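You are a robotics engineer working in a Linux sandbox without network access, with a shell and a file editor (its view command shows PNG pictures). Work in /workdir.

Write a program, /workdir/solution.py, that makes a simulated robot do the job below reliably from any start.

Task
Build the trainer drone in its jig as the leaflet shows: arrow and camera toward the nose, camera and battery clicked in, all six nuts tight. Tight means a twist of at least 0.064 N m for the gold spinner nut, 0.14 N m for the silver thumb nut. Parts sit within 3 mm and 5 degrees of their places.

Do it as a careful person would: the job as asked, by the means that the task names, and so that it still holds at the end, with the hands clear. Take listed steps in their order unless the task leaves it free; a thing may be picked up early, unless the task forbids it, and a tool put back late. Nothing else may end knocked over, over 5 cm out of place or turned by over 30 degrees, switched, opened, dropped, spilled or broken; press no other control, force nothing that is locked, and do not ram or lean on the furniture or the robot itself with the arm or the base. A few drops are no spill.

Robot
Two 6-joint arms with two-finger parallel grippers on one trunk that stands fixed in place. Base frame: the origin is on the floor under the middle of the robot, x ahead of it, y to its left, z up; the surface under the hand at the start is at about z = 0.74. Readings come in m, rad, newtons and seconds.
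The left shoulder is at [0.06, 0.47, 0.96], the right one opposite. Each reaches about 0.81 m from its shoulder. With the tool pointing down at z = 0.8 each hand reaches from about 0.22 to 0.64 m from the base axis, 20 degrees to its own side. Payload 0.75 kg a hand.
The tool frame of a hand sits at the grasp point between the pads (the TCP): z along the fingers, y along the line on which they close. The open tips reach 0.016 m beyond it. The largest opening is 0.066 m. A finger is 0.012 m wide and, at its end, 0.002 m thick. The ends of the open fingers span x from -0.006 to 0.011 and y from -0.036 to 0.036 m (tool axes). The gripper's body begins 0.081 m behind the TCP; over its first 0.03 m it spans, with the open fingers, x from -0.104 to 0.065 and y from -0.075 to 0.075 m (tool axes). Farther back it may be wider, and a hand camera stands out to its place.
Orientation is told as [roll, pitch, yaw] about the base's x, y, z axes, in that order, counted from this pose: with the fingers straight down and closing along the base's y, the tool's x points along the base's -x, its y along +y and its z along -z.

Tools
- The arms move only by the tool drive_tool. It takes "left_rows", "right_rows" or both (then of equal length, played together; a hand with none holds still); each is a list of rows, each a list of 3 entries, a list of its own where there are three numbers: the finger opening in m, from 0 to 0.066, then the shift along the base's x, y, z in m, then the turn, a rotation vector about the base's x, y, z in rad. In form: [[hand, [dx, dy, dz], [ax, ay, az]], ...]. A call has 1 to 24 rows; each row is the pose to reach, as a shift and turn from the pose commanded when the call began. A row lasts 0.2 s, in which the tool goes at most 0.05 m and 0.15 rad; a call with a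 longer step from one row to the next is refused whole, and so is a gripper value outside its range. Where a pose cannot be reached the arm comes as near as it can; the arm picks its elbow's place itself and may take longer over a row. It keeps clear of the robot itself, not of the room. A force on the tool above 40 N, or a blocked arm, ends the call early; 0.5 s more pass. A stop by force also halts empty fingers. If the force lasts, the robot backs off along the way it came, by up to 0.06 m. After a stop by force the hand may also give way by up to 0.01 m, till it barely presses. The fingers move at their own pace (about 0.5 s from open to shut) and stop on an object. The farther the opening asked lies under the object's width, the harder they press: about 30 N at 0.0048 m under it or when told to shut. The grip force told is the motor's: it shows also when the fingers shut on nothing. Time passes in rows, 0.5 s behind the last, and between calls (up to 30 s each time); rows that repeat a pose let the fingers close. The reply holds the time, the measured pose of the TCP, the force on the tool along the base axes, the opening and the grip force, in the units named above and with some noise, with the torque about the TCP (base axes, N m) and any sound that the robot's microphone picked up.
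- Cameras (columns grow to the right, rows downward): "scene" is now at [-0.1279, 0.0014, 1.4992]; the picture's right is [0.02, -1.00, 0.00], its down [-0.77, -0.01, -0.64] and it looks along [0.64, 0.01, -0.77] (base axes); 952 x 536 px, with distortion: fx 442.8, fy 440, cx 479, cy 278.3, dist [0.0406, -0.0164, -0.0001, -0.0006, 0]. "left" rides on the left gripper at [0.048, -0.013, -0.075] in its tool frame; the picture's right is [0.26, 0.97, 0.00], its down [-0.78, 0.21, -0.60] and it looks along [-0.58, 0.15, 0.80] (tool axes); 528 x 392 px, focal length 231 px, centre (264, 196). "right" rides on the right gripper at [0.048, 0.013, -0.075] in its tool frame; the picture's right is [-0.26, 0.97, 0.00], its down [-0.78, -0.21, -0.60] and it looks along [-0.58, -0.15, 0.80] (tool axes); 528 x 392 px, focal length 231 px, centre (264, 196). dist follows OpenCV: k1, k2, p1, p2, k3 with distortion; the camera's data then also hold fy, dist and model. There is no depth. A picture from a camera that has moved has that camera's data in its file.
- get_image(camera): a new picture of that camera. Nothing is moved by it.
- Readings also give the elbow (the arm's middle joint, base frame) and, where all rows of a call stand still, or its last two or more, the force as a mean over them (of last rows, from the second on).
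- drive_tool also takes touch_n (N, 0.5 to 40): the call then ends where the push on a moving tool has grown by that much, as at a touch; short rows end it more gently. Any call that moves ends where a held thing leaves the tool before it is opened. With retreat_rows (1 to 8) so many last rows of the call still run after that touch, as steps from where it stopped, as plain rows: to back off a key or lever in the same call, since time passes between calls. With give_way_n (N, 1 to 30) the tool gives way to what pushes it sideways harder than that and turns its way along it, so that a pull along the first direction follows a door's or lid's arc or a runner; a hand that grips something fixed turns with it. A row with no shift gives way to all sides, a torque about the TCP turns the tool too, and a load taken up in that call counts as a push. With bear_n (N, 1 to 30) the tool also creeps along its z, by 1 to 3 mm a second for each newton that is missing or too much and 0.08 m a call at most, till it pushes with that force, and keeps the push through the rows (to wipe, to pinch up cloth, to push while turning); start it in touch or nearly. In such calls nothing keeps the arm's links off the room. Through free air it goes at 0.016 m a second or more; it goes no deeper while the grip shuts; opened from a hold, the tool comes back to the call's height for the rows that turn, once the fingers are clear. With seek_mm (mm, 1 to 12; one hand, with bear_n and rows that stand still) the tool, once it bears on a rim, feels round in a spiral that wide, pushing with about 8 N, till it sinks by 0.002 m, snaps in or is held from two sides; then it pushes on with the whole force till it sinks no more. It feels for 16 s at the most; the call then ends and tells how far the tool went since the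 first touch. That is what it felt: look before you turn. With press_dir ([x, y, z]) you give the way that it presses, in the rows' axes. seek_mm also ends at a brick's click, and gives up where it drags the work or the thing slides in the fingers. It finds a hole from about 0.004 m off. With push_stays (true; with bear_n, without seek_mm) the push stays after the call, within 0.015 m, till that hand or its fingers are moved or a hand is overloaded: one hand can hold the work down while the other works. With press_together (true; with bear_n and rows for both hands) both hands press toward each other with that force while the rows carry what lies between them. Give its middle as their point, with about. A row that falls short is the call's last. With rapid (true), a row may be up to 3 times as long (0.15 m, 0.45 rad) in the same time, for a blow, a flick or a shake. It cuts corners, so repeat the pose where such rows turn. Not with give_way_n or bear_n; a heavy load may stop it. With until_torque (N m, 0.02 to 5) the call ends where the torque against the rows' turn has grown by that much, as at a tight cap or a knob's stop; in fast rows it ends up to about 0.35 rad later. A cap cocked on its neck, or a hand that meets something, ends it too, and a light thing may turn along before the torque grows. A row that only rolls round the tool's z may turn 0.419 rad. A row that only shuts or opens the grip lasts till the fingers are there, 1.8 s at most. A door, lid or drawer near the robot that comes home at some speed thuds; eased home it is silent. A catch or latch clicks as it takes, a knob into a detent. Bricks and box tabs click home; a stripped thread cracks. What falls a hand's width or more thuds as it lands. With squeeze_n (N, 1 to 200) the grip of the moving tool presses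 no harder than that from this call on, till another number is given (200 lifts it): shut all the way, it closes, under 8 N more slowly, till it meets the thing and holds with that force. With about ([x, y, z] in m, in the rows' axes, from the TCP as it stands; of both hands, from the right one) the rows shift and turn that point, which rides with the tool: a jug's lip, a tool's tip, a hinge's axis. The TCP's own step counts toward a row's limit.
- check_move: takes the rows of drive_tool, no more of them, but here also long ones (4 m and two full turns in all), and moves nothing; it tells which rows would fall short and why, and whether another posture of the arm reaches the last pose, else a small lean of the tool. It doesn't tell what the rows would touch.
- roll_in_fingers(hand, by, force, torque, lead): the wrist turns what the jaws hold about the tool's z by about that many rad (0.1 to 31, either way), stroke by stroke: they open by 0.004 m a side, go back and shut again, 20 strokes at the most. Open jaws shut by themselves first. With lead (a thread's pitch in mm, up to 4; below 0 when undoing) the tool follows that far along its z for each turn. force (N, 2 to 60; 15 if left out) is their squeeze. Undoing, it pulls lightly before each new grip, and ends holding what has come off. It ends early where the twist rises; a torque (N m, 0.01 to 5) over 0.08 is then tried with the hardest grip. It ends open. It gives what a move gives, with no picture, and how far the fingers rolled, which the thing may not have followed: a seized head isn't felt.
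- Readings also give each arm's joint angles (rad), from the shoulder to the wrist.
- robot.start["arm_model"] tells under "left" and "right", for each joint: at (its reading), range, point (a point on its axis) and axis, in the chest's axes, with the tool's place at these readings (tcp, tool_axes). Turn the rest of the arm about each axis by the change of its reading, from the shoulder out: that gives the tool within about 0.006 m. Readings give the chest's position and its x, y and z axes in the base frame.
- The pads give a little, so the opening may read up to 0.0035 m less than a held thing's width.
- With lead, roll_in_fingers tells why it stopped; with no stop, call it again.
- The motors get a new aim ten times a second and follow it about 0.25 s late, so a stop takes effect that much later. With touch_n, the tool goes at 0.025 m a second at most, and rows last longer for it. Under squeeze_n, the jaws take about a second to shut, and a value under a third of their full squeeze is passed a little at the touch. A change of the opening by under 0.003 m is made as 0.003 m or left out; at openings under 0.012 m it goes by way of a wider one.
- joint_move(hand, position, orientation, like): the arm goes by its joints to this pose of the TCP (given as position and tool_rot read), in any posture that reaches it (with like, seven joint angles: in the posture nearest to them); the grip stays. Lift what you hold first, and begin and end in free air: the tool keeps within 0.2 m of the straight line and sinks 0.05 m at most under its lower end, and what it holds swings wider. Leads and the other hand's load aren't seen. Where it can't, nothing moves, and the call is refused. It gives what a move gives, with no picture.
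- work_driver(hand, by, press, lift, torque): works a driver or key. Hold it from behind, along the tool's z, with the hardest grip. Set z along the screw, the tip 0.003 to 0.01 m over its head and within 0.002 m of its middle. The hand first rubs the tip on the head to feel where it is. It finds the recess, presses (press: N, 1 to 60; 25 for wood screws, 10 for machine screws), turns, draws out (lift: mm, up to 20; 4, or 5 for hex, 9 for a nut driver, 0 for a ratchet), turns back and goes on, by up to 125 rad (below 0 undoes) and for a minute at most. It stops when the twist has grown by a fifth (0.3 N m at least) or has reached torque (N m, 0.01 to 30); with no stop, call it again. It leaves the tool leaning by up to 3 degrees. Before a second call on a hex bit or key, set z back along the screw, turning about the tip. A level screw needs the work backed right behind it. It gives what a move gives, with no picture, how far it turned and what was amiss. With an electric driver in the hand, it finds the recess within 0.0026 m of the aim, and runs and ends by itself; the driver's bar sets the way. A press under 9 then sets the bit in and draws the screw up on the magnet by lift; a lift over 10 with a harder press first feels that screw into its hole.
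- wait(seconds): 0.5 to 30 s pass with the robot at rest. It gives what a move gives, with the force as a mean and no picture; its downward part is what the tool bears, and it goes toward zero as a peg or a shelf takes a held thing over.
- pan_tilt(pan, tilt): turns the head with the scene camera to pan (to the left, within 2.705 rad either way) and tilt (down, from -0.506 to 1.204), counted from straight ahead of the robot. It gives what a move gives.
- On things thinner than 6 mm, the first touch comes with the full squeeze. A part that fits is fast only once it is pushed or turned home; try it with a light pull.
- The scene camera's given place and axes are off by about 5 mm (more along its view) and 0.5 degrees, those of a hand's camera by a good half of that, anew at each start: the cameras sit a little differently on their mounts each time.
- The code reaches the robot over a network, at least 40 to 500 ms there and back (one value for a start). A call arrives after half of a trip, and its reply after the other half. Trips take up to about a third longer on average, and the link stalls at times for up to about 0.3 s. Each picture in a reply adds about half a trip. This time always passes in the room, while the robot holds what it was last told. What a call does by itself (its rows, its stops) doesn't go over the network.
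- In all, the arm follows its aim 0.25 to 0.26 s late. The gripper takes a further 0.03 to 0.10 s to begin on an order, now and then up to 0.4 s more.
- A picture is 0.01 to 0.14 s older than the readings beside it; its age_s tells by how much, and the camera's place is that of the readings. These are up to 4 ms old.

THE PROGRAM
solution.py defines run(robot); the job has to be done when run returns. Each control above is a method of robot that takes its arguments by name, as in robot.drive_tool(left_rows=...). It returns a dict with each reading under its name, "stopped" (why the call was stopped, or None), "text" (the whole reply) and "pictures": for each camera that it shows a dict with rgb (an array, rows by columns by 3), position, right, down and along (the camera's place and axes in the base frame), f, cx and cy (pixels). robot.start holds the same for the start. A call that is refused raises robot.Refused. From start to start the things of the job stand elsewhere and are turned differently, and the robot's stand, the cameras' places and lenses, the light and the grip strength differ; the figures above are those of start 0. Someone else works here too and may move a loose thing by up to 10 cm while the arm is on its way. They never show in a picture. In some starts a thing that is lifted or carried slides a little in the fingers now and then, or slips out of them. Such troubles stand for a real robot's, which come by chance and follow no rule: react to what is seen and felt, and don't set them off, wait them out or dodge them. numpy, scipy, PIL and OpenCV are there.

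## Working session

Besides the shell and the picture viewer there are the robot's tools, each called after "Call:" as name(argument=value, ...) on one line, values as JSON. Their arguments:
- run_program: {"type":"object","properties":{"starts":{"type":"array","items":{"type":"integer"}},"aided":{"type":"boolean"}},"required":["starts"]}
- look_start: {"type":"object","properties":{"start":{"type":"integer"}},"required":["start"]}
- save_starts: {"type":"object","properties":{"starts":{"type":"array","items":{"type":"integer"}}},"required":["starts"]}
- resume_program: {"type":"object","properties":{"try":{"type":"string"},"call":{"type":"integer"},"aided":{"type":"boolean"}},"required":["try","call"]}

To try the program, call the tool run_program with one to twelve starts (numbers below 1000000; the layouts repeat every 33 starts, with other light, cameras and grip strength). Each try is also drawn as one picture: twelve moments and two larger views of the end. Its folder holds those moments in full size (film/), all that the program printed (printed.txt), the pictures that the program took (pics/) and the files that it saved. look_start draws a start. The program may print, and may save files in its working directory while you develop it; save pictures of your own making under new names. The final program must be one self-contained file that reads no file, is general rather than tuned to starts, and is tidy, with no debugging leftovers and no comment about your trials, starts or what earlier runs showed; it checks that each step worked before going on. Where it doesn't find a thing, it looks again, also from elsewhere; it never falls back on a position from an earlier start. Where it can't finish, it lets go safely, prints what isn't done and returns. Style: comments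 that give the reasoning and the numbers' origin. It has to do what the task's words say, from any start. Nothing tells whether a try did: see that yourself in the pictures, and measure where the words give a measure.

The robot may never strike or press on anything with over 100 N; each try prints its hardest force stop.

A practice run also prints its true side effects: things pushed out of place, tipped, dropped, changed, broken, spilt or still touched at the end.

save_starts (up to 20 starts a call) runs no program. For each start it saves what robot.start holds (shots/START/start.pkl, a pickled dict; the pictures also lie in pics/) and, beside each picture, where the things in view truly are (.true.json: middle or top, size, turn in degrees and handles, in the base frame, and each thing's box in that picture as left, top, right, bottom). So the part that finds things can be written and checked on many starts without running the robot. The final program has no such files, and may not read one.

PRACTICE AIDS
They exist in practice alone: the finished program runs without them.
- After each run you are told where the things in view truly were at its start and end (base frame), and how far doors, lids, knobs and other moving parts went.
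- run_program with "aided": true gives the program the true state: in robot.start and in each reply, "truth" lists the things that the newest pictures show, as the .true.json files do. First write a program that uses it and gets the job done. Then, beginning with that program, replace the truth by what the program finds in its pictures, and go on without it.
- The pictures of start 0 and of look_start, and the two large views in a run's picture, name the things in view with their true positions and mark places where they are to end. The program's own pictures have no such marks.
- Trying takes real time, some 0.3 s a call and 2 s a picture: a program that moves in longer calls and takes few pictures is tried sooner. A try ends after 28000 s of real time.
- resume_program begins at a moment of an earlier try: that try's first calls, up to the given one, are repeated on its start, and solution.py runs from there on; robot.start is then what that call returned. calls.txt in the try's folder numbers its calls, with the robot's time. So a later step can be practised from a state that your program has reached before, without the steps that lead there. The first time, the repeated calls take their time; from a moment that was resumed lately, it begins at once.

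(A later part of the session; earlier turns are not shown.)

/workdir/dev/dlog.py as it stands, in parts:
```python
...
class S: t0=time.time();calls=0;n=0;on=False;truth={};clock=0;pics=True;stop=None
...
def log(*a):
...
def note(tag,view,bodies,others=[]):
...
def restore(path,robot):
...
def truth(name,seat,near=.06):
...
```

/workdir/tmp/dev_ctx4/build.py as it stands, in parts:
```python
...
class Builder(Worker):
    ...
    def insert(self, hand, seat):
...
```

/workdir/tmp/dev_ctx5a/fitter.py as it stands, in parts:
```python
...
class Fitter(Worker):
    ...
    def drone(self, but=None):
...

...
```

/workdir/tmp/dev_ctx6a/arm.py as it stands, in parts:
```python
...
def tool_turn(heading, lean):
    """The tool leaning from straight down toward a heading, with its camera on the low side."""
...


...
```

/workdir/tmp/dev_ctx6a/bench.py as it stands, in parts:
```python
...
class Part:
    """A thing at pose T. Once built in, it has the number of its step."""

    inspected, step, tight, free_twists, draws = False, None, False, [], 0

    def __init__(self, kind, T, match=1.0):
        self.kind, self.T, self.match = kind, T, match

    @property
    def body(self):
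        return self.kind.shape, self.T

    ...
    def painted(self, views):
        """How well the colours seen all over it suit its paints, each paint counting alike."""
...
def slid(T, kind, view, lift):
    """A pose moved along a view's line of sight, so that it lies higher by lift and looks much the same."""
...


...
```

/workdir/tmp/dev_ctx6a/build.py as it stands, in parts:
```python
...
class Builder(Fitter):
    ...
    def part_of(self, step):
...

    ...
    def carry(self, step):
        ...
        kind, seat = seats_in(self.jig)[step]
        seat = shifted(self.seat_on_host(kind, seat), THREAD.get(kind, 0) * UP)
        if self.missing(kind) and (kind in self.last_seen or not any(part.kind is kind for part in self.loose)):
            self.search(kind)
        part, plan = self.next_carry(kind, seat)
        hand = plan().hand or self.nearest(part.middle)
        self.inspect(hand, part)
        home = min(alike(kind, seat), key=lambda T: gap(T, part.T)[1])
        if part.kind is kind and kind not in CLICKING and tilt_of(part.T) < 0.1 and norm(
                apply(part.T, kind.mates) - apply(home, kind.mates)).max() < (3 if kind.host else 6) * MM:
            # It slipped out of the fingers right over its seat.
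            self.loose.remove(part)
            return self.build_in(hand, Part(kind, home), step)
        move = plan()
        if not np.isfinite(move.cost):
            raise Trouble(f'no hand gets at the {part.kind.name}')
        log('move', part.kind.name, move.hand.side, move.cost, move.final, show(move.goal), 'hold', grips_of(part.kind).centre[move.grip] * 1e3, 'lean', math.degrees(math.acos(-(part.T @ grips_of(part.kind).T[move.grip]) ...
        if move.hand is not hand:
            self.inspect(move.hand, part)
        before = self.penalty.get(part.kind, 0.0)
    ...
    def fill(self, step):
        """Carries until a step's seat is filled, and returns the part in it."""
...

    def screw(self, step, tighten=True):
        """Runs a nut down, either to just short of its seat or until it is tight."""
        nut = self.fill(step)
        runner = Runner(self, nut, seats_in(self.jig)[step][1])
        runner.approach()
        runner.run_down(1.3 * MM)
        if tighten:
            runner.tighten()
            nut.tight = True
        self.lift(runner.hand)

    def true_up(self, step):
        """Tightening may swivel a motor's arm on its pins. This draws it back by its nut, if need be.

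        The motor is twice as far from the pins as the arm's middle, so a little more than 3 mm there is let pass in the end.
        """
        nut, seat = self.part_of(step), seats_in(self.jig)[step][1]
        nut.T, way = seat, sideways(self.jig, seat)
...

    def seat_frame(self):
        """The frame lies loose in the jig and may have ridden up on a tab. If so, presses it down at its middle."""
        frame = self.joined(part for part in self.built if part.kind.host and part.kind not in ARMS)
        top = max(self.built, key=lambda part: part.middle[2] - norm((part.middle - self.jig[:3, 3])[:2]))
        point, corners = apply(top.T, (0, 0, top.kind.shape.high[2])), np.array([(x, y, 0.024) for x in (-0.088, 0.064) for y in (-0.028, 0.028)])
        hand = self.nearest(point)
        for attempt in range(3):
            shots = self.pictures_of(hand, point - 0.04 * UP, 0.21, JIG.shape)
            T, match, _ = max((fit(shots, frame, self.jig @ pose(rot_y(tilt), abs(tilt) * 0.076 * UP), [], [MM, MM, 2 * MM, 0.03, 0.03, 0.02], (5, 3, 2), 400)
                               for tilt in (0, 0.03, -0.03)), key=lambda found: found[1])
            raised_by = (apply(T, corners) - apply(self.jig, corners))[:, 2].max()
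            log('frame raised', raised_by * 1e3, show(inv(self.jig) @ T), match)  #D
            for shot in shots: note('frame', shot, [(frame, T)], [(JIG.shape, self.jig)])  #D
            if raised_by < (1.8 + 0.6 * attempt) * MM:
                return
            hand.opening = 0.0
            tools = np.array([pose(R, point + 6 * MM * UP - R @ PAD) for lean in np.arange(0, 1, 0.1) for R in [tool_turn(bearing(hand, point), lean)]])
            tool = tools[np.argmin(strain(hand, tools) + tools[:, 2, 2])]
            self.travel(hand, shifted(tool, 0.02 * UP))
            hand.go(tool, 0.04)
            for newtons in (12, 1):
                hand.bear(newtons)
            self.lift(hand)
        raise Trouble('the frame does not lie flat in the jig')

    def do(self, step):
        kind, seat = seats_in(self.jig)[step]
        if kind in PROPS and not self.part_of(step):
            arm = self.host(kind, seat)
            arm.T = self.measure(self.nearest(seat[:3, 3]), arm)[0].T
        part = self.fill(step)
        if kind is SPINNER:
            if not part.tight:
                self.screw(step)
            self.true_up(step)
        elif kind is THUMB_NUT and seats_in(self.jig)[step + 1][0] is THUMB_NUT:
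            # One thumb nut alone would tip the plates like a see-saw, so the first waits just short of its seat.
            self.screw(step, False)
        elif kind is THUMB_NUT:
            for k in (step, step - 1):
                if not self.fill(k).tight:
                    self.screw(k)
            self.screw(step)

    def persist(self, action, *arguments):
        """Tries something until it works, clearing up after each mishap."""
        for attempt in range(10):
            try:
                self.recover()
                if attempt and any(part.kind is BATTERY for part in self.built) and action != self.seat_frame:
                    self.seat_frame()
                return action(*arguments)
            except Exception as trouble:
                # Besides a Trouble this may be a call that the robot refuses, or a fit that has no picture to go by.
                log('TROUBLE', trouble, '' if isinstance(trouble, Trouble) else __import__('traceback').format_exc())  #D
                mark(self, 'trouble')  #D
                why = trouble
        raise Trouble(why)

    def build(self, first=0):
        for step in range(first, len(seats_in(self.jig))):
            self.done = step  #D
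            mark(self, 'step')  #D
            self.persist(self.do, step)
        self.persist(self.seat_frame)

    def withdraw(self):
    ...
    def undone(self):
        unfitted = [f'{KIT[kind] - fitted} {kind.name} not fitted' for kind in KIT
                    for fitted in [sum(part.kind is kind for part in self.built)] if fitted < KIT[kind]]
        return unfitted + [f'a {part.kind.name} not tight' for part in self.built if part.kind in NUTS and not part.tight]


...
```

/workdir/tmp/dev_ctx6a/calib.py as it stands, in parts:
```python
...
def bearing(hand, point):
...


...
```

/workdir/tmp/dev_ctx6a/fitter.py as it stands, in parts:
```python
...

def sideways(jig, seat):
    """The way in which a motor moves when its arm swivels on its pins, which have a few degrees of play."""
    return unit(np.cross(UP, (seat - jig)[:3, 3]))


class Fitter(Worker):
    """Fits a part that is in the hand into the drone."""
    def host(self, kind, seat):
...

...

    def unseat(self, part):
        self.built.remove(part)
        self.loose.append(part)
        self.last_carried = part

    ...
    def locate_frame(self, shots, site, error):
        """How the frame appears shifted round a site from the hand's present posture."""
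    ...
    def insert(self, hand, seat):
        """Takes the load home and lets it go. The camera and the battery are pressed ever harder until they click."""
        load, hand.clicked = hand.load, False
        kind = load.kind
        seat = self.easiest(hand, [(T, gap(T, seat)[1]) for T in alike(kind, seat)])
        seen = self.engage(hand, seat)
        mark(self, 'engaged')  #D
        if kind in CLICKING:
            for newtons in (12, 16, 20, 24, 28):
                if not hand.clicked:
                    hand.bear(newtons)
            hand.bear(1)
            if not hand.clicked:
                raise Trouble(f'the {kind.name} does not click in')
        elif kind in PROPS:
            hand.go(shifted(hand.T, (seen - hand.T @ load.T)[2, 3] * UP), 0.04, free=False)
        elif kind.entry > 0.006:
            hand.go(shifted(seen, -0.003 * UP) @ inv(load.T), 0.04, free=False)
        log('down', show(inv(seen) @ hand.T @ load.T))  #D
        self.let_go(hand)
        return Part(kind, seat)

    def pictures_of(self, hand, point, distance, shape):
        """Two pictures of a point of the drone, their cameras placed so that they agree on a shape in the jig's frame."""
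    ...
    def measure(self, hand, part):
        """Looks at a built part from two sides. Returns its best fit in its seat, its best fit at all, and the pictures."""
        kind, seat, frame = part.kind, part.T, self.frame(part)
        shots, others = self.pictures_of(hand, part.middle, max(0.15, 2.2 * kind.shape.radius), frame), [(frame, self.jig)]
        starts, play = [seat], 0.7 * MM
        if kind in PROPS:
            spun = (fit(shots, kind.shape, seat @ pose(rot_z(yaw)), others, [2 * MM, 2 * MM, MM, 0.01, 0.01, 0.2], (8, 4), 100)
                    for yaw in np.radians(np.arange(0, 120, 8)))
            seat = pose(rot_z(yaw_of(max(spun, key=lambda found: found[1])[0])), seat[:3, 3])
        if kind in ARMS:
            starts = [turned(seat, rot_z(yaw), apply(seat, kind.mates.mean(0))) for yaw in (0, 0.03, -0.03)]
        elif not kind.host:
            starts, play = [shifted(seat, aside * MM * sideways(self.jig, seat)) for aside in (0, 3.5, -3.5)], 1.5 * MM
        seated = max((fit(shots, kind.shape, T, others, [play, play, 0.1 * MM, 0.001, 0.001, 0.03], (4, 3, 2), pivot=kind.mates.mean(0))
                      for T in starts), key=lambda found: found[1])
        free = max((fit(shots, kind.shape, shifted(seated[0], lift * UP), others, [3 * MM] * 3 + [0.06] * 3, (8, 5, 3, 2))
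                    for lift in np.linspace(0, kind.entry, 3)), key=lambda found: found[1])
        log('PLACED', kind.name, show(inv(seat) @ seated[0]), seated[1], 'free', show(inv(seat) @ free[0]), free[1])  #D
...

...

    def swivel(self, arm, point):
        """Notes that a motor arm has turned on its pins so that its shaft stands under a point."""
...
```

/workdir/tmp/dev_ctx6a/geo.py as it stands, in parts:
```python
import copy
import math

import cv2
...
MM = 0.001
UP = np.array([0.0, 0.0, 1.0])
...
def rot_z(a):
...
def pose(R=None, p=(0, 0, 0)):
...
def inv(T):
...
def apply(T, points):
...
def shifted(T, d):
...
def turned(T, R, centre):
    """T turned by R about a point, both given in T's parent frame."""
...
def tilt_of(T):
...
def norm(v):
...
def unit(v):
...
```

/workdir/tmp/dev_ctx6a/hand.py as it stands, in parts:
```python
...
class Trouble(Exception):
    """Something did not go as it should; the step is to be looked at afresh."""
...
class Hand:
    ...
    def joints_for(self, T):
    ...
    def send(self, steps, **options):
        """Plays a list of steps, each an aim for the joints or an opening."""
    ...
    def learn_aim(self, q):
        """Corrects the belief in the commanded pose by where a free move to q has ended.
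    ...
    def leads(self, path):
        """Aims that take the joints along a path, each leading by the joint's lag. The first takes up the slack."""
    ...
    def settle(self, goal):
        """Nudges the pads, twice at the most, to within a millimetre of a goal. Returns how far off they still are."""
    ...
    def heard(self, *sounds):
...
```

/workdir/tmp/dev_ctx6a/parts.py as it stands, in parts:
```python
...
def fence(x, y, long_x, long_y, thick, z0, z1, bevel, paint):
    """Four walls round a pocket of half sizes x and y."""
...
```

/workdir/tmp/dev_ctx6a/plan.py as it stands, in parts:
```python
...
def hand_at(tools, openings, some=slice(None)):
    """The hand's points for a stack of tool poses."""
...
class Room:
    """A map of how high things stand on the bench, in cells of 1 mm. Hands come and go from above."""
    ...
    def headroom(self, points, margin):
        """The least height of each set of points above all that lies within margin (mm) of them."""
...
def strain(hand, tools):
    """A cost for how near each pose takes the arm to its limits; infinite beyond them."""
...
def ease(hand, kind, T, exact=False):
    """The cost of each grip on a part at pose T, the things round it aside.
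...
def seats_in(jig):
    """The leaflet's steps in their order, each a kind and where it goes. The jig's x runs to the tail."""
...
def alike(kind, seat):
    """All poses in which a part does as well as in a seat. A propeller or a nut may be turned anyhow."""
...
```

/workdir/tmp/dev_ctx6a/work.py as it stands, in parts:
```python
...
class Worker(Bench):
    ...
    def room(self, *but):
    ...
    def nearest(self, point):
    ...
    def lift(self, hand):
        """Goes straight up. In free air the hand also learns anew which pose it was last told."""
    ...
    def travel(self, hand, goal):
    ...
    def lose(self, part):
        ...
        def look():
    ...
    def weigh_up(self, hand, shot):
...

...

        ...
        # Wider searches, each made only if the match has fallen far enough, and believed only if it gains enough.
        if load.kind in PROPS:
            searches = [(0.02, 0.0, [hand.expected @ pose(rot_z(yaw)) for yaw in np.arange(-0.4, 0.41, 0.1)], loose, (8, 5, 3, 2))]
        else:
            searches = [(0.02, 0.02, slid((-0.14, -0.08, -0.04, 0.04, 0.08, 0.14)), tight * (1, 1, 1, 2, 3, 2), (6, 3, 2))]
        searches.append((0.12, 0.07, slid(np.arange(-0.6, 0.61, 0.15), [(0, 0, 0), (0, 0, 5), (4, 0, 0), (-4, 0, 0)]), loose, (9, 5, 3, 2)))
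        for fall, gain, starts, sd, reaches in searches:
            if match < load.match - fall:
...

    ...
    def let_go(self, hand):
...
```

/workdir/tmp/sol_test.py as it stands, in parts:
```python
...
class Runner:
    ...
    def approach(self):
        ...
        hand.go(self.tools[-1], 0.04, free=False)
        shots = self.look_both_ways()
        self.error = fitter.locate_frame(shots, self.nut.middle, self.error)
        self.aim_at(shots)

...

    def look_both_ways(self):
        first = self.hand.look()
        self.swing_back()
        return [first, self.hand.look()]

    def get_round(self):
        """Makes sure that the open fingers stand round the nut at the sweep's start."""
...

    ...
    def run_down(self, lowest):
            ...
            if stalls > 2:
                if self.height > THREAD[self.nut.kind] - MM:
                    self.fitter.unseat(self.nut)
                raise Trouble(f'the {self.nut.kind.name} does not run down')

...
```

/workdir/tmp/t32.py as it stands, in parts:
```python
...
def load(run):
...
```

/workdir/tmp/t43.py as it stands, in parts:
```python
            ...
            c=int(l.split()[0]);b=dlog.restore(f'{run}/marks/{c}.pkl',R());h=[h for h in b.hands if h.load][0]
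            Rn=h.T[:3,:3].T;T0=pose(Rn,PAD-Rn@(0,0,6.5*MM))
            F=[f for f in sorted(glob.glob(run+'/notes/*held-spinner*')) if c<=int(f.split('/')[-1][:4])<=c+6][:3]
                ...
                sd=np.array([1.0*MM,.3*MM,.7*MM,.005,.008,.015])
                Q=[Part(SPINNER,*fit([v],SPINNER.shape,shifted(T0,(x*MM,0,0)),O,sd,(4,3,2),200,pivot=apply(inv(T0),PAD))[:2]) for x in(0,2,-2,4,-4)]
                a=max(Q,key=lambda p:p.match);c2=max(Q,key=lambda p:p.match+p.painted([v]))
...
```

View /workdir/tmp/m.png

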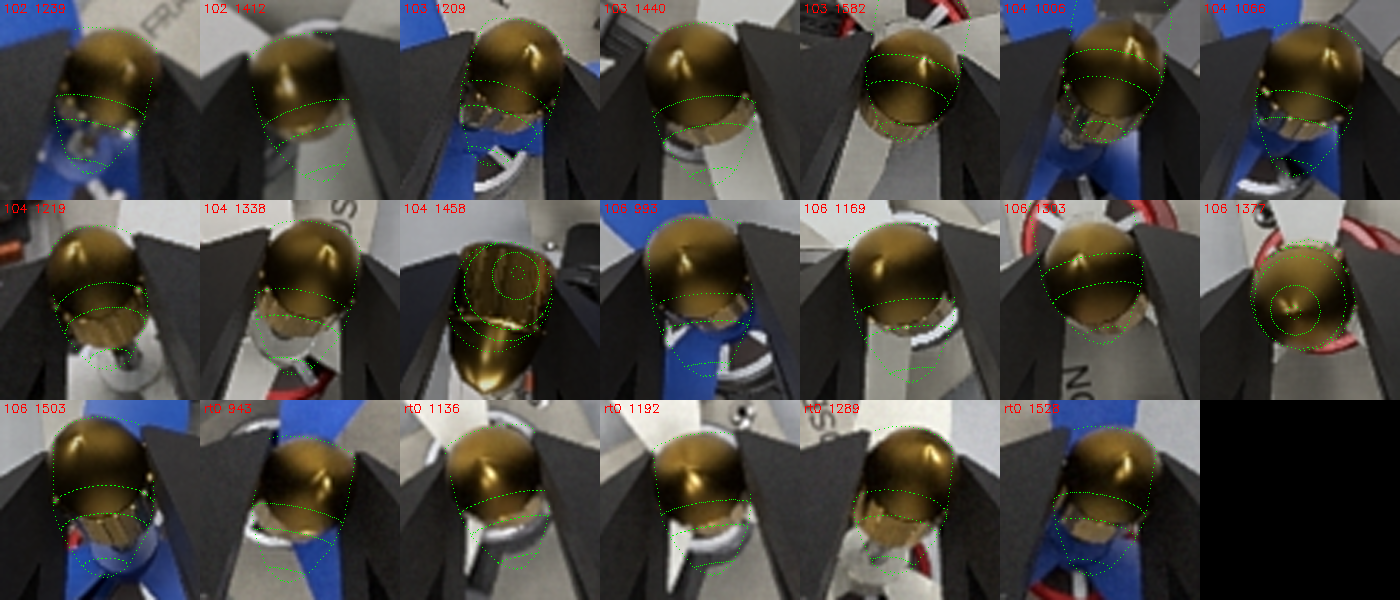

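```bash
cd /workdir; python - <<'E'
s=open('tmp/t43.py').read()
s=s.replace("Rn=h.T[:3,:3].T;","u=h.T[2,:3];s_=unit(np.cross(u,(0,1,0)));z=max((u,s_,-s_),key=lambda z:z@h.expected[:3,2]);z=unit(z*(1,0,1));Rn=np.column_stack([np.cross((0,1,0),z),(0,1,0),z]);")
s=s.replace("for x in(0,2,-2,4,-4)","for x in(0,2,-2)")
open('tmp/t43.py','w').write(s)
E
python tmp/t43.py
```

```text
102 | 1239 | [-0.36  0.08 -0.26] 0.44 | [ 0.14  0.03 -0.68] 0.48 | [ 0.13  0.1  -0.29] 0.46
102 | 1412 | [-0.95 -0.24  0.55] 0.45 | [-1.6  -0.02  0.37] 0.48 | [-1.62  0.09  0.4 ] 0.47
103 | 1209 | [ 1.39 -0.04 -0.54] 0.60 | [ 1.54 -0.1  -0.88] 0.54 | [ 1.46 -0.04 -0.69] 0.55
103 | 1440 | [-0.67  0.08 -0.49] 0.50 | [-0.85  0.03 -0.22] 0.55 | [-1.24  0.06  0.47] 0.51
103 | 1582 | [-0.35 -0.03 -0.3 ] 0.52 | [-0.17 -0.03 -0.42] 0.55 | [-0.18 -0.01 -0.5 ] 0.55
104 | 1006 | [ 0.89 -0.04 -1.42] 0.59 | [ 0.56  0.05 -1.15] 0.54 | [ 0.74  0.01 -1.46] 0.50
104 | 1066 | [ 0.58  0.02 -0.94] 0.54 | [ 0.13 -0.01 -0.47] 0.49 | [ 0.4   0.12 -0.91] 0.49
104 | 1219 | [-0.51  0.09 -0.5 ] 0.54 | [-0.57 -0.02 -0.25] 0.57 | [-0.87 -0.06  0.26] 0.57
104 | 1338 | [0.12 0.06 0.25] 0.56 | [ 0.53 -0.04 -0.38] 0.54 | [ 0.53 -0.07 -0.36] 0.55
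104 | 1458 | [ 0.73  0.15 -0.34] 0.58 | [ 0.75  0.07 -0.54] 0.60 | [ 0.73  0.06 -0.48] 0.59
106 | 993 | [ 0.91  0.13 -0.08] 0.48 | [0.56 0.16 0.31] 0.52 | [0.47 0.06 0.31] 0.52
106 | 1169 | [-0.51  0.04  0.21] 0.46 | [-0.51  0.15  0.32] 0.55 | [-0.64  0.14  0.39] 0.55
106 | 1303 | [-0.49  0.09  0.69] 0.56 | [-0.59  0.07  0.84] 0.54 | [-0.64  0.1   0.86] 0.51
106 | 1377 | [ 0.98  0.09 -0.57] 0.54 | [ 0.81  0.11 -0.46] 0.48 | [ 0.85  0.1  -0.46] 0.52
106 | 1503 | [-0.18  0.01  0.11] 0.60 | [-0.06  0.1  -0.21] 0.51 | [-0.13  0.1  -0.18] 0.54
rt0 | 943 | [-1.89  0.01  0.01] 0.45 | [-1.46  0.03 -0.63] 0.50 | [-1.63  0.1  -0.25] 0.49
rt0 | 1136 | [ 1.1   0.09 -0.64] 0.46 | [ 0.98  0.08 -0.32] 0.52 | [0.61 0.23 0.08] 0.55
rt0 | 1192 | [-0.77  0.03  0.17] 0.54 | [-0.62  0.08 -0.23] 0.52 | [-0.74  0.09 -0.05] 0.49
rt0 | 1289 | [-0.49 -0.06 -0.72] 0.57 | [-0.41 -0.09 -0.99] 0.55 | [-0.43 -0.08 -0.89] 0.55
rt0 | 1528 | [-0.05 -0.02 -1.2 ] 0.51 | [-0.22  0.07 -1.21] 0.49 | [-0.59  0.08 -0.52] 0.43
```

View /workdir/tmp/m.png

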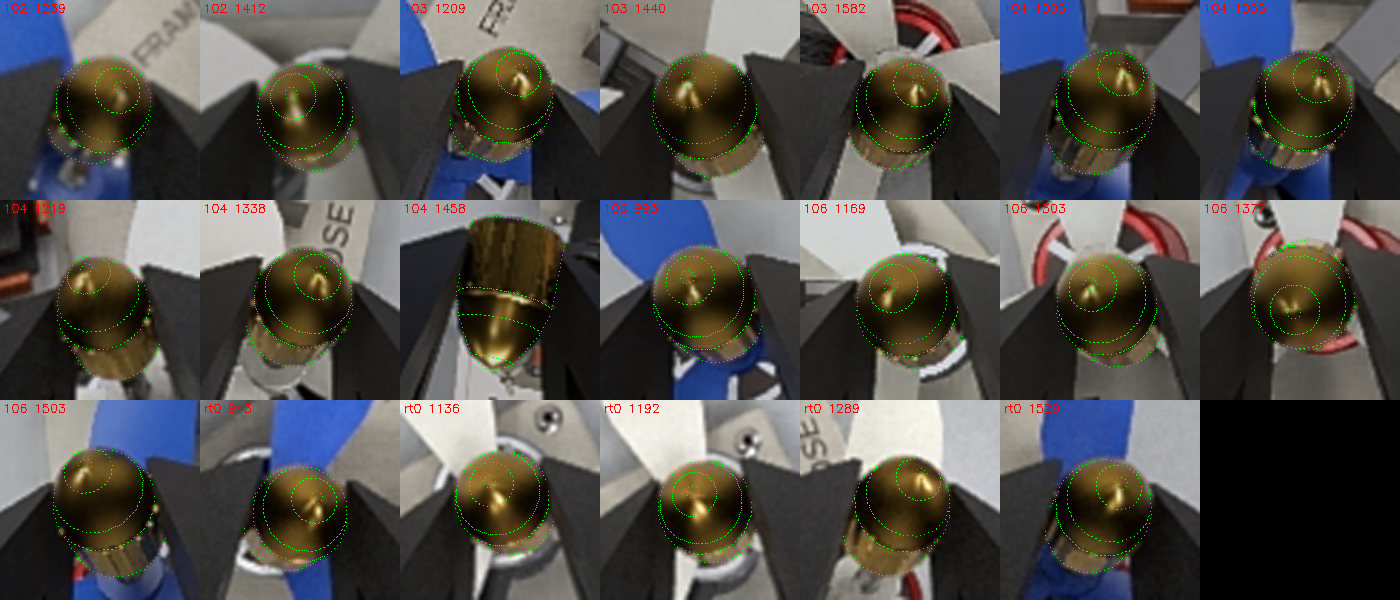

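```bash
cd /workdir/dev; cat > screw.py <<'E'
from fitter import *
#--
PITCH = 0.8 * MM
# For each kind of nut: its width, the twist that counts as tight, and the squeeze for tightening. The pads slip at
# 0.4 to 0.7 times the squeeze times the width, which is well over that twist and too little to strip the thread.
NUTS = {THUMB_NUT: (19.6 * MM, 0.14, 28), SPINNER: (13.8 * MM, 0.064, 19)}
# How high above a nut's seat the fingertips may stay (mm), each with a cost: the pads roll off a nut that stands
# still the sooner, the less of it they cover. At the last height they pass over the battery's fence.
TIP_HEIGHTS = {3.5: 0.0, 5.0: 0.15, 6.5: 0.35, 9.3: 1.5}
HEADING_STEP = math.radians(4)
# The pictures give a nut's height to within this.
HEIGHT_DOUBT = 1.2 * MM
# A nut that stands lower than this may be on its seat already.
NEARLY_DOWN = 2.8 * MM


def best_stroke(hands, room, width, seat, firm):
    """The hand, its first pose and the angle for a clockwise sweep round a nut, at one lean and with ease.

    A light stroke is as long as fits in one call, 128 degrees. A firm one is deep, and ends after 48 degrees.
    """
    best, longest = (-np.inf, None, None, 0), 12 if firm else 32
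    for hand, (low, price), lean in itertools.product(hands, TIP_HEIGHTS.items(), np.radians(np.arange(-44, 61, 4))):
        # At a forward lean the camera looks down along the nut, and tells its height badly.
        price = price if firm else 0.2 * price + 0.3 * (lean > 0.25)
        if math.log(longest) - price < best[0]:
            continue
        headings = bearing(hand, seat[:3, 3]) - HEADING_STEP * np.arange(-67, 68)
        R, drop = tool_turn(0, lean), 3 * math.cos(lean) + 5 * abs(math.sin(lean))
        tools = np.array([pose(rot_z(heading), seat[:3, 3]) for heading in headings]) @ pose(R, (low + drop) * MM * UP - R @ PAD)
        q, cost = hand.joints_for(tools), strain(hand, tools)
        ok = cost < 0.8
        for opening in (width, width + 8 * MM):
            ok[ok] = room.headroom(hand_at(tools[ok], opening), 2) > MM
        steps, run = abs(np.diff(q, axis=0)), 0
        for i in range(1, len(tools)):
            run = min(run + 1, longest) if ok[i] and ok[i - 1] and steps[i - 1].max() < 0.25 else 0
            if run > 2:
                # The less the shoulder has to move, the truer the stroke.
                worth = math.log(run - 1.5) - price - 0.3 * cost[i - run:i + 1].max() - 15 * steps[i - run:i, 1].mean()
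                best = max(best, (worth, hand, tools[i - run], run * HEADING_STEP), key=lambda stroke: stroke[0])
    return best[1:]


class Runner:
    """Turns a nut clockwise, stroke by stroke. The tool cannot stand upright so far out, so it sweeps round a cone.

    Its poses are laid out round the nut's seat. error is how the jig appears shifted to the hand in this posture.
    """

    def __init__(self, fitter, nut, seat, firm):
        self.fitter, self.nut, self.seat, self.error, self.centre = fitter, nut, seat, np.eye(4), np.zeros(3)
        self.width, self.tight, self.squeeze = NUTS[nut.kind]
        self.hand, self.first, self.sweep = best_stroke(fitter.hands, fitter.room(nut), self.width, seat, firm)
        if self.hand is None:
            raise Trouble(f'no hand can turn the {nut.kind.name}')
        log('stroke', self.hand.side, math.degrees(self.sweep), 'lean', math.degrees(math.acos(-self.first[2, 2])) * np.sign(self.first[2, 0]), 'firm' * firm, 'pad', (apply(self.first, PAD)[2] - seat[2, 3]) * 1e3)  #D
        self.sway = fitter.sway_of(nut)
        # The two ends of a short stroke are too alike for their pictures to give a height.
        self.rise = 0.3 * MM if firm else 2 * MM
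        # Some 6 degrees of each stroke go into the slack of the wrist and the pads.
        self.drop = PITCH * (self.sweep - 0.1) / (2 * math.pi)
        self.lay_out(self.sweep)

    def lay_out(self, sweep):
        """Divides a sweep into rows of 8 degrees, with three shorter ones at each end."""
        count = np.arange(round(sweep / (2 * HEADING_STEP)) + 3)
        shares = np.cumsum(np.r_[0, np.minimum(4, 1 + np.minimum(count, count[::-1]))])
        self.shares = shares / shares[-1]
        self.laid_out = np.array([turned(self.first, rot_z(-sweep * share), self.seat[:3, 3]) for share in self.shares])

    @property
    def tools(self):
        return pose(None, self.centre) @ self.laid_out

    @property
    def height(self):
        return self.nut.T[2, 3] - self.seat[2, 3]

    @property
    def twist(self):
        """The twist about the nut's axis. Only the torque about the tool's own is free of the large joints' friction."""
        axis = self.hand.reading[:3, 2]
        return self.hand.reply[self.hand.side + '_ft_torque'] @ axis / axis[2]

    def miss(self, k):
        return apply(self.hand.T, PAD) - apply(self.tools[k], PAD)

    def path_through(self, tools):
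        """Joint angles for some poses and a last, slight clockwise roll, so that the wrist's friction always reads alike."""
        path = self.hand.joints_for(tools)
        return np.vstack([path, path[-1] + (0, 0, 0, 0, 0, 0.02 * MIRROR[self.hand.side])])

    def approach(self):
        """Comes down round the nut at the sweep's end, and looks at it from there and from the sweep's start."""
        hand, fitter = self.hand, self.fitter
        hand.opening = self.width + 0.013
        fitter.travel(hand, shifted(self.tools[-1], 0.025 * UP))
        shots = [hand.look()]
        self.error = fitter.locate_frame(shots, self.nut.middle, self.error)
        self.aim_at(shots, 0.3 * MM)
        hand.opening = self.width + 0.010
        hand.go(self.tools[-1], 0.04, free=False)
        shots = [hand.look(), self.swing_back() or hand.look()]
        self.error = fitter.locate_frame(shots, self.nut.middle, self.error)
        self.aim_at(shots, self.rise)

    def aim_at(self, shots, rise):
        """Measures the nut, and centres the strokes on it. A motor arm that has swivelled is drawn back a little."""
        fitter, nut = self.fitter, self.nut
        others = [(part.kind.shape, self.error @ part.T) for part in fitter.fixtures[:1] + fitter.built if part.kind not in PROPS and part is not nut]
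        T = fitter.find_nut(shots, nut, self.error @ nut.T, others, rise)
        log('nut', self.height * 1e3, '->', ((inv(self.error @ self.seat) @ T)[:3, 3] * 1e3).round(1), truth('nut', self.seat))  #D
        nut.T = pose(self.seat[:3, :3], (inv(self.error) @ T)[:3, 3])
        swivel = (nut.T - self.seat)[:3, 3] @ self.sway
        self.centre = T[:3, 3] - self.seat[:3, 3] - self.height * UP - np.clip(swivel, -MM, MM) * self.sway

    def swing_back(self):
        """Opens the fingers and goes back to the sweep's start in an arch, which keeps them off what lies below."""
        hand = self.hand
        arch = np.array([shifted(T, 4 * MM * UP * math.sin(math.pi * share) ** 0.5) for T, share in zip(self.tools, self.shares)])
        path = self.path_through(arch[::-1])
        back = hand.leads(path)
        hand.send([back[0], self.width + 0.009, *back[1:], back[-1], back[-1]])
        hand.learn_aim(path[-1])

    def get_round(self):
        """Makes sure that the open fingers stand round the nut at the sweep's start."""
        if norm(self.miss(0)) > 2.5 * MM:
            log('  again', self.miss(0) * 1e3)  #D
            self.hand.go(shifted(self.tools[0], 0.008 * UP), 0.05)
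            self.hand.go(self.tools[0], 0.04)
            if self.hand.settle(self.tools[0]) > 4 * MM:
                raise Trouble(f'the fingers do not get round the {self.nut.kind.name}')

    def stroke(self, squeeze):
        """Grips the nut and sweeps round. Returns by how much the twist then exceeds that on the open hand."""
        hand, idle = self.hand, self.twist
        self.get_round()
        start = self.miss(0)  #D
        self.nut.T, self.nut.to_go = shifted(self.nut.T, -np.clip(self.height, 0, self.drop) * UP), self.nut.to_go - self.drop
        # The hand bears down a little while it grips, so as not to lift the drone. No nut takes as much as 0.8 N m.
        ahead = hand.leads(self.path_through(pose(None, -0.7 * MM * UP) @ self.tools))
        hand.send([0.0, ahead[0], *ahead, ahead[-1]], squeeze_n=squeeze, until_torque=0.8)
        log('  stroke', squeeze, (start * 1e3).round(1), (self.miss(-1) * 1e3).round(1), hand.width * 1e3, hand.reply[hand.side + '_grip_force'], 'tz', self.twist, idle, self.twist - idle)  #D
        if abs(hand.width - self.width) > 3.5 * MM or hand.heard('crack'):
            raise Trouble(f'the {self.nut.kind.name} gives way')
        return self.twist - idle

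    def turn(self, drop, squeeze, astray=np.inf):
        """Strokes that should lower the nut by drop, unless one ends astray, and a look. Returns the drop that is due."""
        for count in range(1, math.ceil(drop / self.drop) + 1):
            self.stroke(squeeze)
            if count * self.drop >= drop or norm(self.miss(-1)[:2]) > astray:
                break
            self.swing_back()
        self.hand.send([self.width + 0.009] * 2)
        self.aim_at([self.hand.look(), self.swing_back() or self.hand.look()], self.rise)
        return count * self.drop

    def run_down(self, lowest):
        """Turns the nut down to a height with a light grip, looking after every two turns at the most."""
        before, due, stalls = self.height, 0.0, 0
        while self.height > lowest + 0.3 * MM:
            due += self.turn(min(2 * PITCH, self.height - lowest), 10 + 3 * stalls, 3 * MM)
            if due > PITCH:
                stalls += before - self.height < 0.4 * due
                before, due = self.height, 0.0
            if stalls and self.height < NEARLY_DOWN:
                return
            if stalls > 2:
                self.fitter.unseat(self.nut)
                raise Trouble(f'the {self.nut.kind.name} does not run down')

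    def feel(self):
        """The twist that the nut holds. It rises and falls with the nut's facets, so the strokes differ in length."""
        twists = []
        for share in (1.0, 0.8, 0.6) * 2:
            self.lay_out(share * self.sweep)
            twists.append(self.stroke(self.squeeze))
            self.swing_back()
        self.lay_out(self.sweep)
        log('  FEEL', np.round(twists, 2))  #D
        return sorted(twists)[-2]

    def tighten(self):
        """Makes the strokes that are still to go, in the last of which the pads slip, and measures the twist.

        The wrist's torque is a rough gauge, so it also does if the nut has had three more turns than it has room for.
        """
        nut = self.nut
        for spare in range(4):
            while nut.to_go > 4 * self.drop - spare * PITCH:
                self.turn(min(PITCH, nut.to_go + spare * PITCH - 4 * self.drop), self.squeeze)
            if self.feel() > self.tight:
                return

    def draw(self, shift):
        """Grips the nut and draws it aside.

        That takes up to 6 N, for which the soft arm has to aim up to 25 mm farther, and about 2 mm spring back.
        """
        hand, way = self.hand, unit(shift)
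        self.centre = self.centre + np.clip((self.nut.T - self.seat)[:3, 3] @ self.sway, -MM, MM) * self.sway
        self.get_round()
        hand.send([0.0] * 3, squeeze_n=self.squeeze)
        start = hand.T
        for reach in np.arange(0.005, 0.03, 0.003):
            hand.go(shifted(start, reach * (way - 0.15 * UP)), 0.03, free=False)
            log('  draw', reach * 1e3, (hand.T - start)[:3, 3] * 1e3)  #D
            if (hand.T - start)[:3, 3] @ way > norm(shift) + 0.5 * MM:
                break
        hand.send([hand.idle(hand.q)] * 2)
        self.fitter.let_go(hand)
E
python - <<'E'
import re
def sub(f,a,b,n=1):
    s=open(f).read();assert s.count(a)>=1,(f,a);open(f,'w').write(s.replace(a,b) if n==0 else s.replace(a,b,n))
sub('geo.py','import copy\n','import copy\nimport itertools\n')
sub('screw.py',"""        shots = [hand.look(), self.swing_back() or hand.look()]
""","""        shots = self.look_both_ways()
""")
sub('screw.py',"self.aim_at([self.hand.look(), self.swing_back() or self.hand.look()], self.rise)","self.aim_at(self.look_both_ways(), self.rise)")
sub('screw.py',"""    def get_round(self):""","""    def look_both_ways(self):
        first = self.hand.look()
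        self.swing_back()
        return [first, self.hand.look()]

    def get_round(self):""")
sub('bench.py','''    """A thing at pose T. Once built in, it has the number of its step."""

    inspected, step, tight, free_twists, draws = False, None, False, [], 0''','''    """A thing at pose T. Once built in, it has the number of its step. to_go: how far down a nut is yet to be turned."""

    inspected, step, to_go, tightenings, draws = False, None, 0.0, 0, 0''')
sub('work.py',"""        if load.kind in PROPS:
            searches = [(0.02, 0.0, [hand.expected @ pose(rot_z(yaw)) for yaw in np.arange(-0.4, 0.41, 0.1)], loose, (8, 5, 3, 2))]
        else:
            searches = [(0.02, 0.02, slid((-0.14, -0.08, -0.04, 0.04, 0.08, 0.14)), tight * (1, 1, 1, 2, 3, 2), (6, 3, 2))]
        searches.append((0.12, 0.07, slid(np.arange(-0.6, 0.61, 0.15), [(0, 0, 0), (0, 0, 5), (4, 0, 0), (-4, 0, 0)]), loose, (9, 5, 3, 2)))
""","""        widest = 0.12, 0.07, slid(np.arange(-0.6, 0.61, 0.15), [(0, 0, 0), (0, 0, 5), (4, 0, 0), (-4, 0, 0)]), loose, (9, 5, 3, 2)
        if load.kind in PROPS:
            searches = [(0.02, 0.0, [hand.expected @ pose(rot_z(yaw)) for yaw in np.arange(-0.4, 0.41, 0.1)], loose, (8, 5, 3, 2)), widest]
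        elif load.kind is SPINNER:
            # It is mostly seen end-on, where its glints would pass for the outline of a tilted nut.
            searches = [(-1.0, 0.03, slid([0], [(2, 0, 0), (-2, 0, 0)]), tight, (4, 3, 2))]
        else:
            searches = [(0.02, 0.02, slid((-0.14, -0.08, -0.04, 0.04, 0.08, 0.14)), tight * (1, 1, 1, 2, 3, 2), (6, 3, 2)), widest]
""")
sub('fitter.py','''def sideways(jig, seat):
    """The way in which a motor moves when its arm swivels on its pins, which have a few degrees of play."""
    return unit(np.cross(UP, (seat - jig)[:3, 3]))


''','')
sub('fitter.py','''    def unseat(self, part):''','''    def sway_of(self, part):
        """The way in which a part on a motor moves when the arm swivels on its pins, which have a few degrees of play."""
        return unit(np.cross(UP, (part.T - self.jig)[:3, 3])) * (part.kind.host is None)

    def unseat(self, part):''')
sub('fitter.py',"[shifted(seat, aside * MM * sideways(self.jig, seat)) for aside","[shifted(seat, aside * MM * self.sway_of(part)) for aside")
sub('fitter.py',"        elif not kind.host:\n            starts, play","        elif kind in PROPS:\n            starts, play")
sub('fitter.py',"(12, 16, 20, 24, 28)","(12, 16, 20, 24, 26)")
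sub('fitter.py','''    def swivel(self, arm, point):''','''    def find_nut(self, shots, nut, guess, others, rise):
        """The pose of a nut on its stud, which may be higher or lower than a guess by rise.

        A motor sways by up to 8 mm, and the gold nut on it shows better by its colour than by its edges.
        """
        gold, sway = nut.kind is SPINNER, self.sway_of(nut)
        sd = np.r_[0.8 * MM + 1.5 * MM * abs(sway[:2]), rise, 0.003, 0.003, 0.001]
        starts = [0 * UP, rise * UP, -rise * UP] + [aside * MM * sway for aside in (3, -3, 6.5, -6.5) if gold]
        found = max((Part(nut.kind, *fit(shots, nut.kind.shape, shifted(guess, start), others, sd, (5, 3, 2))[:2]) for start in starts),
                    key=lambda seen: seen.match + gold * seen.painted(shots))
        for shot in shots: note('nut', shot, [found.body], others)  #D
        log('   match', found.match, found.painted(shots))  #D
        if (found.painted(shots) if gold else found.match) < 0.2:
            self.lose(nut)
        return found.T

    def view_nut(self, nut):
        """Measures a nut on its stud from above."""
        frame = self.frame(nut)
        shots = self.pictures_of(self.nearest(nut.middle), nut.middle, 0.15, frame)
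        nut.T = self.find_nut(shots, nut, nut.T, [(frame, self.jig)], 1.5 * MM)

    def swivel(self, arm, point):''')
s=open('build.py').read()
a=s.index('    def screw(self');b=s.index('    def seat_frame')
s=s[:a]+'''    def runner(self, step, firm):
        runner = Runner(self, self.fill(step), seats_in(self.jig)[step][1], firm)
        runner.approach()
        return runner

    def height(self, step):
        return (self.fill(step).T - seats_in(self.jig)[step][1])[2, 3]

    def run_down(self, step, lowest):
        """Runs a nut down to a height above its seat."""
        nut = self.fill(step)
        if self.height(step) > NEARLY_DOWN:
            runner = self.runner(step, False)
            runner.run_down(lowest)
            nut.to_go = max(0.0, runner.height) + HEIGHT_DOUBT
            self.lift(runner.hand)
        elif self.height(step) > lowest and not nut.tightenings:
            nut.to_go = self.height(step) + HEIGHT_DOUBT

    def tighten(self, step, times=1):
        """Tightens a nut, unless that was done so many times, and sees that it is down on its seat."""
        nut = self.fill(step)
        if nut.tightenings < times:
            runner = self.runner(step, True)
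            runner.tighten()
            self.lift(runner.hand)
            self.view_nut(nut)
            log('TIGHT', self.height(step) * 1e3, truth('nut', nut.T))  #D
            if self.height(step) > NEARLY_DOWN:
                raise Trouble(f'the {nut.kind.name} is not down on its seat')
            nut.T, nut.to_go, nut.tightenings = shifted(nut.T, -self.height(step) * UP), 0.0, times

    def true_up(self, step):
        """Tightening may swivel a motor's arm on its pins. This draws it back by its nut, if need be.

        The motor is twice as far from the pins as the arm's middle, so a little more than 3 mm there is let pass in the end.
        """
        self.do(step)
        nut, seat = self.part_of(step), seats_in(self.jig)[step][1]
        while nut.draws < 3:
            self.view_nut(nut)
            nut.T = shifted(nut.T, -self.height(step) * UP)
            self.swivel(self.host(SPINNER, seat), nut.T[:3, 3])
            off = (nut.T - seat)[:3, 3] @ self.sway_of(nut)
            log('true up', off * 1e3, truth('nut', seat))  #D
            if abs(off) < (2.4 + 0.4 * nut.draws) * MM:
                return
            nut.draws += 1
            runner = self.runner(step, False)
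            runner.draw(-off * runner.sway)
            self.lift(runner.hand)
            nut.T = seat

'''+s[b:]
a=s.index('        part = self.fill(step)\n        if kind is SPINNER');b=s.index('    def persist')
s=s[:a]+'''        self.fill(step)
        if kind is SPINNER:
            self.run_down(step, 0.3 * MM)
            self.tighten(step)
        elif kind is THUMB_NUT and seats_in(self.jig)[step + 1][0] is THUMB_NUT:
            # One thumb nut alone would tip the plates like a see-saw, so the first waits just short of its seat.
            self.run_down(step, 0.9 * MM)
        elif kind is THUMB_NUT:
            self.run_down(step - 1, 0.9 * MM)
            # The light strokes cover little of a low thumb nut, so they end before it can stall.
            self.run_down(step, 1.8 * MM)
            for k, times in ((step, 1), (step - 1, 1), (step, 2)):
                self.tighten(k, times)

'''+s[b:]
open('build.py','w').write(s)
sub('build.py',"for attempt in range(10):","for attempt in range(14):")
sub('build.py',"any(part.kind is BATTERY for part in self.built)","any(part.kind is TRAY for part in self.built)")
sub('build.py',"""        self.persist(self.seat_frame)
""","""        for nut in [part for part in self.built if part.kind is SPINNER]:
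            self.persist(self.true_up, nut.step)
        self.persist(self.seat_frame)
""")
sub('build.py',"part.kind in NUTS and not part.tight]","part.kind in NUTS and not part.tightenings]")
sub('build.py',"""        if part.kind is kind and kind not in CLICKING and tilt_of(part.T) < 0.1 and norm(
                apply(part.T, kind.mates) - apply(home, kind.mates)).max() < (3 if kind.host else 6) * MM:
            # It slipped out of the fingers right over its seat.
""","""        home = shifted(home, np.clip((part.T - home)[2, 3], -THREAD.get(kind, 0), 0) * UP)
        if part.kind is kind and kind not in CLICKING and tilt_of(part.T) < 0.1 and norm(
                apply(part.T, kind.mates) - apply(home, kind.mates)).max() < (3 if kind.host else 6) * MM:
            # It slipped out of the fingers right over its seat, or it is a nut that was lost from sight on its stud.
""")
E
grep -n "sideways\|\.tight\b\|free_twists" *.py | grep -v "^x[0-9]"; python -c "import build"
```

```text
screw.py:53:        self.width, self.tight, self.squeeze = NUTS[nut.kind]
screw.py:200:            if self.feel() > self.tight:
```

```bash
cd /workdir/dev; cat > ../tmp/ed.py <<'E'
def sub(f,a,b,n=1):
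    f='/workdir/dev/'+f;s=open(f).read();assert s.count(a)>=1,(f,a);open(f,'w').write(s.replace(a,b) if n==0 else s.replace(a,b,n))
def cut(f,a,b,new):
    f='/workdir/dev/'+f;s=open(f).read();i=s.index(a);j=s.index(b,i);open(f,'w').write(s[:i]+new+s[j:])
E
cd ../tmp; python - <<'E'
from ed import *
sub('bench.py',"False, None, 0.0, 0, 0","False, None, 4 * MM, 0, 0")
cut('build.py','    def run_down(self, step','    def tighten(self, step','''    def run_down(self, step, lowest):
        """Runs a nut down to a height above its seat, unless it is nearly down already."""
        if self.height(step) > NEARLY_DOWN:
            runner = self.runner(step, False)
            runner.run_down(lowest)
            self.lift(runner.hand)

''')
sub('screw.py',"""        # The two ends of a short stroke are too alike for their pictures to give a height.
        self.rise = 0.3 * MM if firm else 2 * MM
""","")
sub('screw.py',"self.fitter, self.nut, self.seat, self.error, self.centre = fitter, nut, seat, np.eye(4), np.zeros(3)","self.fitter, self.nut, self.seat, self.firm = fitter, nut, seat, firm\n        self.error, self.centre = np.eye(4), np.zeros(3)")
sub('screw.py',"self.aim_at(shots, 0.3 * MM)","self.aim_at(shots)")
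sub('screw.py',"self.aim_at(shots, self.rise)","self.aim_at(shots)")
sub('screw.py',"self.aim_at(self.look_both_ways(), self.rise)","self.aim_at(self.look_both_ways())")
sub('screw.py',"def aim_at(self, shots, rise):","def aim_at(self, shots):")
sub('screw.py',"        T = fitter.find_nut(shots, nut, self.error @ nut.T, others, rise)\n","""        # Only the two ends of a long stroke differ enough for their pictures to give a height.
        gauges = len(shots) > 1 and not self.firm
        T = fitter.find_nut(shots, nut, self.error @ nut.T, others, (2 if gauges else 0.3) * MM)
""")
sub('screw.py',"""        swivel = (nut.T""","""        if gauges:
            nut.to_go = max(0.0, self.height) + HEIGHT_DOUBT
        swivel = (nut.T""")
sub('screw.py',"""                self.fitter.unseat(self.nut)
""","""                if self.height > THREAD[self.nut.kind] - MM:
                    self.fitter.unseat(self.nut)
""")
cut('screw.py',"        nut = self.nut\n        for spare","    def draw",'''        while self.nut.to_go > -3 * PITCH:
            drop = min(PITCH, self.nut.to_go - 4 * self.drop)
            if drop < self.drop and self.feel() > self.tight:
                return
            self.turn(drop if drop >= self.drop else PITCH / 2, self.squeeze)

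''')
sub('screw.py',"""        hand.send([0.0, ahead[0], *ahead, ahead[-1]], squeeze_n=squeeze, until_torque=0.8)
""","""        try:
            hand.send([0.0, ahead[0], *ahead, ahead[-1]], squeeze_n=squeeze, until_torque=0.8)
        except Stopped:
            # Mostly the pads have rolled off the nut, which they do only when it stands still.
            self.nut.to_go -= PITCH / 2
            raise
""")
E
cd ../dev; sed -n '/def approach/,/def swing_back/p' screw.py; cat > ../tmp/t44.py <<'E'
import sys,glob,re,time;sys.path.insert(0,'/workdir/dev')
from build import *
import dlog
class R: pass
b=dlog.restore('/workdir/runs/040_start104/marks/767.pkl',R())
for x in(.455,.505,.555):
  for y in(0,-.05,-.15):
    jig=pose(None,(x,y,TABLE));S=seats_in(jig);o=[];t=time.time()
    for st in(9,10,16,17,18,19):
        room=Room([(JIG.shape,jig)]+[(DISC if k in PROPS else k.shape,T) for k,T in S[:st]])
        for firm in(False,True):
            h,T,sw=best_stroke(b.hands,room,NUTS[S[st][0]][0],S[st][1],firm)
            if h is None: o.append('  ---  ');continue
            l=math.acos(min(1,-T[2,2]))*np.sign(T[2,0]);low=(apply(T,PAD)[2]-S[st][1][2,3])*1e3-3*math.cos(l)-5*abs(math.sin(l))
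            o.append('%s%+03.0f/%.0f@%.0f'%(h.side[0],math.degrees(l),math.degrees(sw),low)+(' |' if firm else ''))
    print(x,y,*o,round(time.time()-t))
E
python ../tmp/t44.py
```

```text
    def approach(self):
        """Comes down round the nut at the sweep's end, and looks at it from there and from the sweep's start."""
        hand, fitter = self.hand, self.fitter
        hand.opening = self.width + 0.013
        fitter.travel(hand, shifted(self.tools[-1], 0.025 * UP))
        shots = [hand.look()]
        self.error = fitter.locate_frame(shots, self.nut.middle, self.error)
        self.aim_at(shots)
        hand.opening = self.width + 0.010
        hand.go(self.tools[-1], 0.04, free=False)
        shots = self.look_both_ways()
        self.error = fitter.locate_frame(shots, self.nut.middle, self.error)
        self.aim_at(shots)

    def aim_at(self, shots):
        """Measures the nut, and centres the strokes on it. A motor arm that has swivelled is drawn back a little."""
        fitter, nut = self.fitter, self.nut
        others = [(part.kind.shape, self.error @ part.T) for part in fitter.fixtures[:1] + fitter.built if part.kind not in PROPS and part is not nut]
        # Only the two ends of a long stroke differ enough for their pictures to give a height.
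        gauges = len(shots) > 1 and not self.firm
        T = fitter.find_nut(shots, nut, self.error @ nut.T, others, (2 if gauges else 0.3) * MM)
        log('nut', self.height * 1e3, '->', ((inv(self.error @ self.seat) @ T)[:3, 3] * 1e3).round(1), truth('nut', self.seat))  #D
        nut.T = pose(self.seat[:3, :3], (inv(self.error) @ T)[:3, 3])
        if gauges:
            nut.to_go = max(0.0, self.height) + HEIGHT_DOUBT
        swivel = (nut.T - self.seat)[:3, 3] @ self.sway
        self.centre = T[:3, 3] - self.seat[:3, 3] - self.height * UP - np.clip(swivel, -MM, MM) * self.sway

    def swing_back(self):
0.455 0 l-40/112@9 r+40/40@6 | l-04/128@9 l-44/48@4 | l-32/128@4 l-16/48@4 | r-32/128@4 r-16/48@4 | l+00/128@3 l+00/48@3 | r+00/128@3 r+00/48@3 | 5
0.455 -0.05 r-32/128@9 r+16/44@5 | r+00/128@9 r-44/48@4 | l-36/112@4 l-28/48@3 | r-08/128@3 r-08/48@3 | l+00/128@3 l+00/48@3 | r+00/128@3 r+00/48@3 | 5
0.455 -0.15 r+00/128@9 r+16/44@5 | r+00/128@9 r+16/44@5 | r-28/120@3 r-20/48@4 | r+00/128@3 r+00/48@3 | r+00/128@3 r+00/48@3 | r+00/128@3 r+00/48@3 | 6
0.505 0 r-44/88@9 l+44/32@7 | r-12/104@9 l+44/48@4 | l-36/104@4 l-32/48@4 | r-36/104@4 r-32/48@4 | l+00/128@3 l+00/48@3 | r+00/128@3 r+00/48@3 | 4
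0.505 -0.05 r-40/112@9 r+40/48@6 | r-04/128@9 r+28/48@5 | l-44/88@4 l-40/48@3 | r-32/128@4 r-20/48@4 | l+00/128@3 l+00/48@3 | r+00/128@3 r+00/48@3 | 4
0.505 -0.15 r-12/128@9 r+16/44@5 | r+00/128@9 r-28/48@5 | r-32/80@4 r-32/48@4 | r-04/128@4 r-08/48@3 | r+00/128@3 r+00/48@3 | r+00/128@3 r+00/48@3 | 5
0.555 0 r-48/56@9 l-48/48@9 | r-36/112@9 l+36/48@7 | l-44/72@4 l-40/48@3 | r-44/72@4 r-40/48@3 | l+00/128@3 l+00/48@3 | r+00/128@3 r+00/48@3 | 3
0.555 -0.05 r-44/80@9 r+44/36@7 | r-12/112@9 r-36/48@4 | l-48/48@4 l-48/48@4 | r-40/96@3 r-36/48@4 | l-12/128@3 l-12/48@3 | r+00/128@3 r+00/48@3 | 3
0.555 -0.15 r-32/120@9 r-32/48@7 | r+00/128@9 r+24/48@5 | r-36/24@9 r-52/20@3 | r-32/128@4 r-20/48@4 | r-04/128@4 r-04/48@4 | r+00/128@3 r+00/48@3 | 4
```

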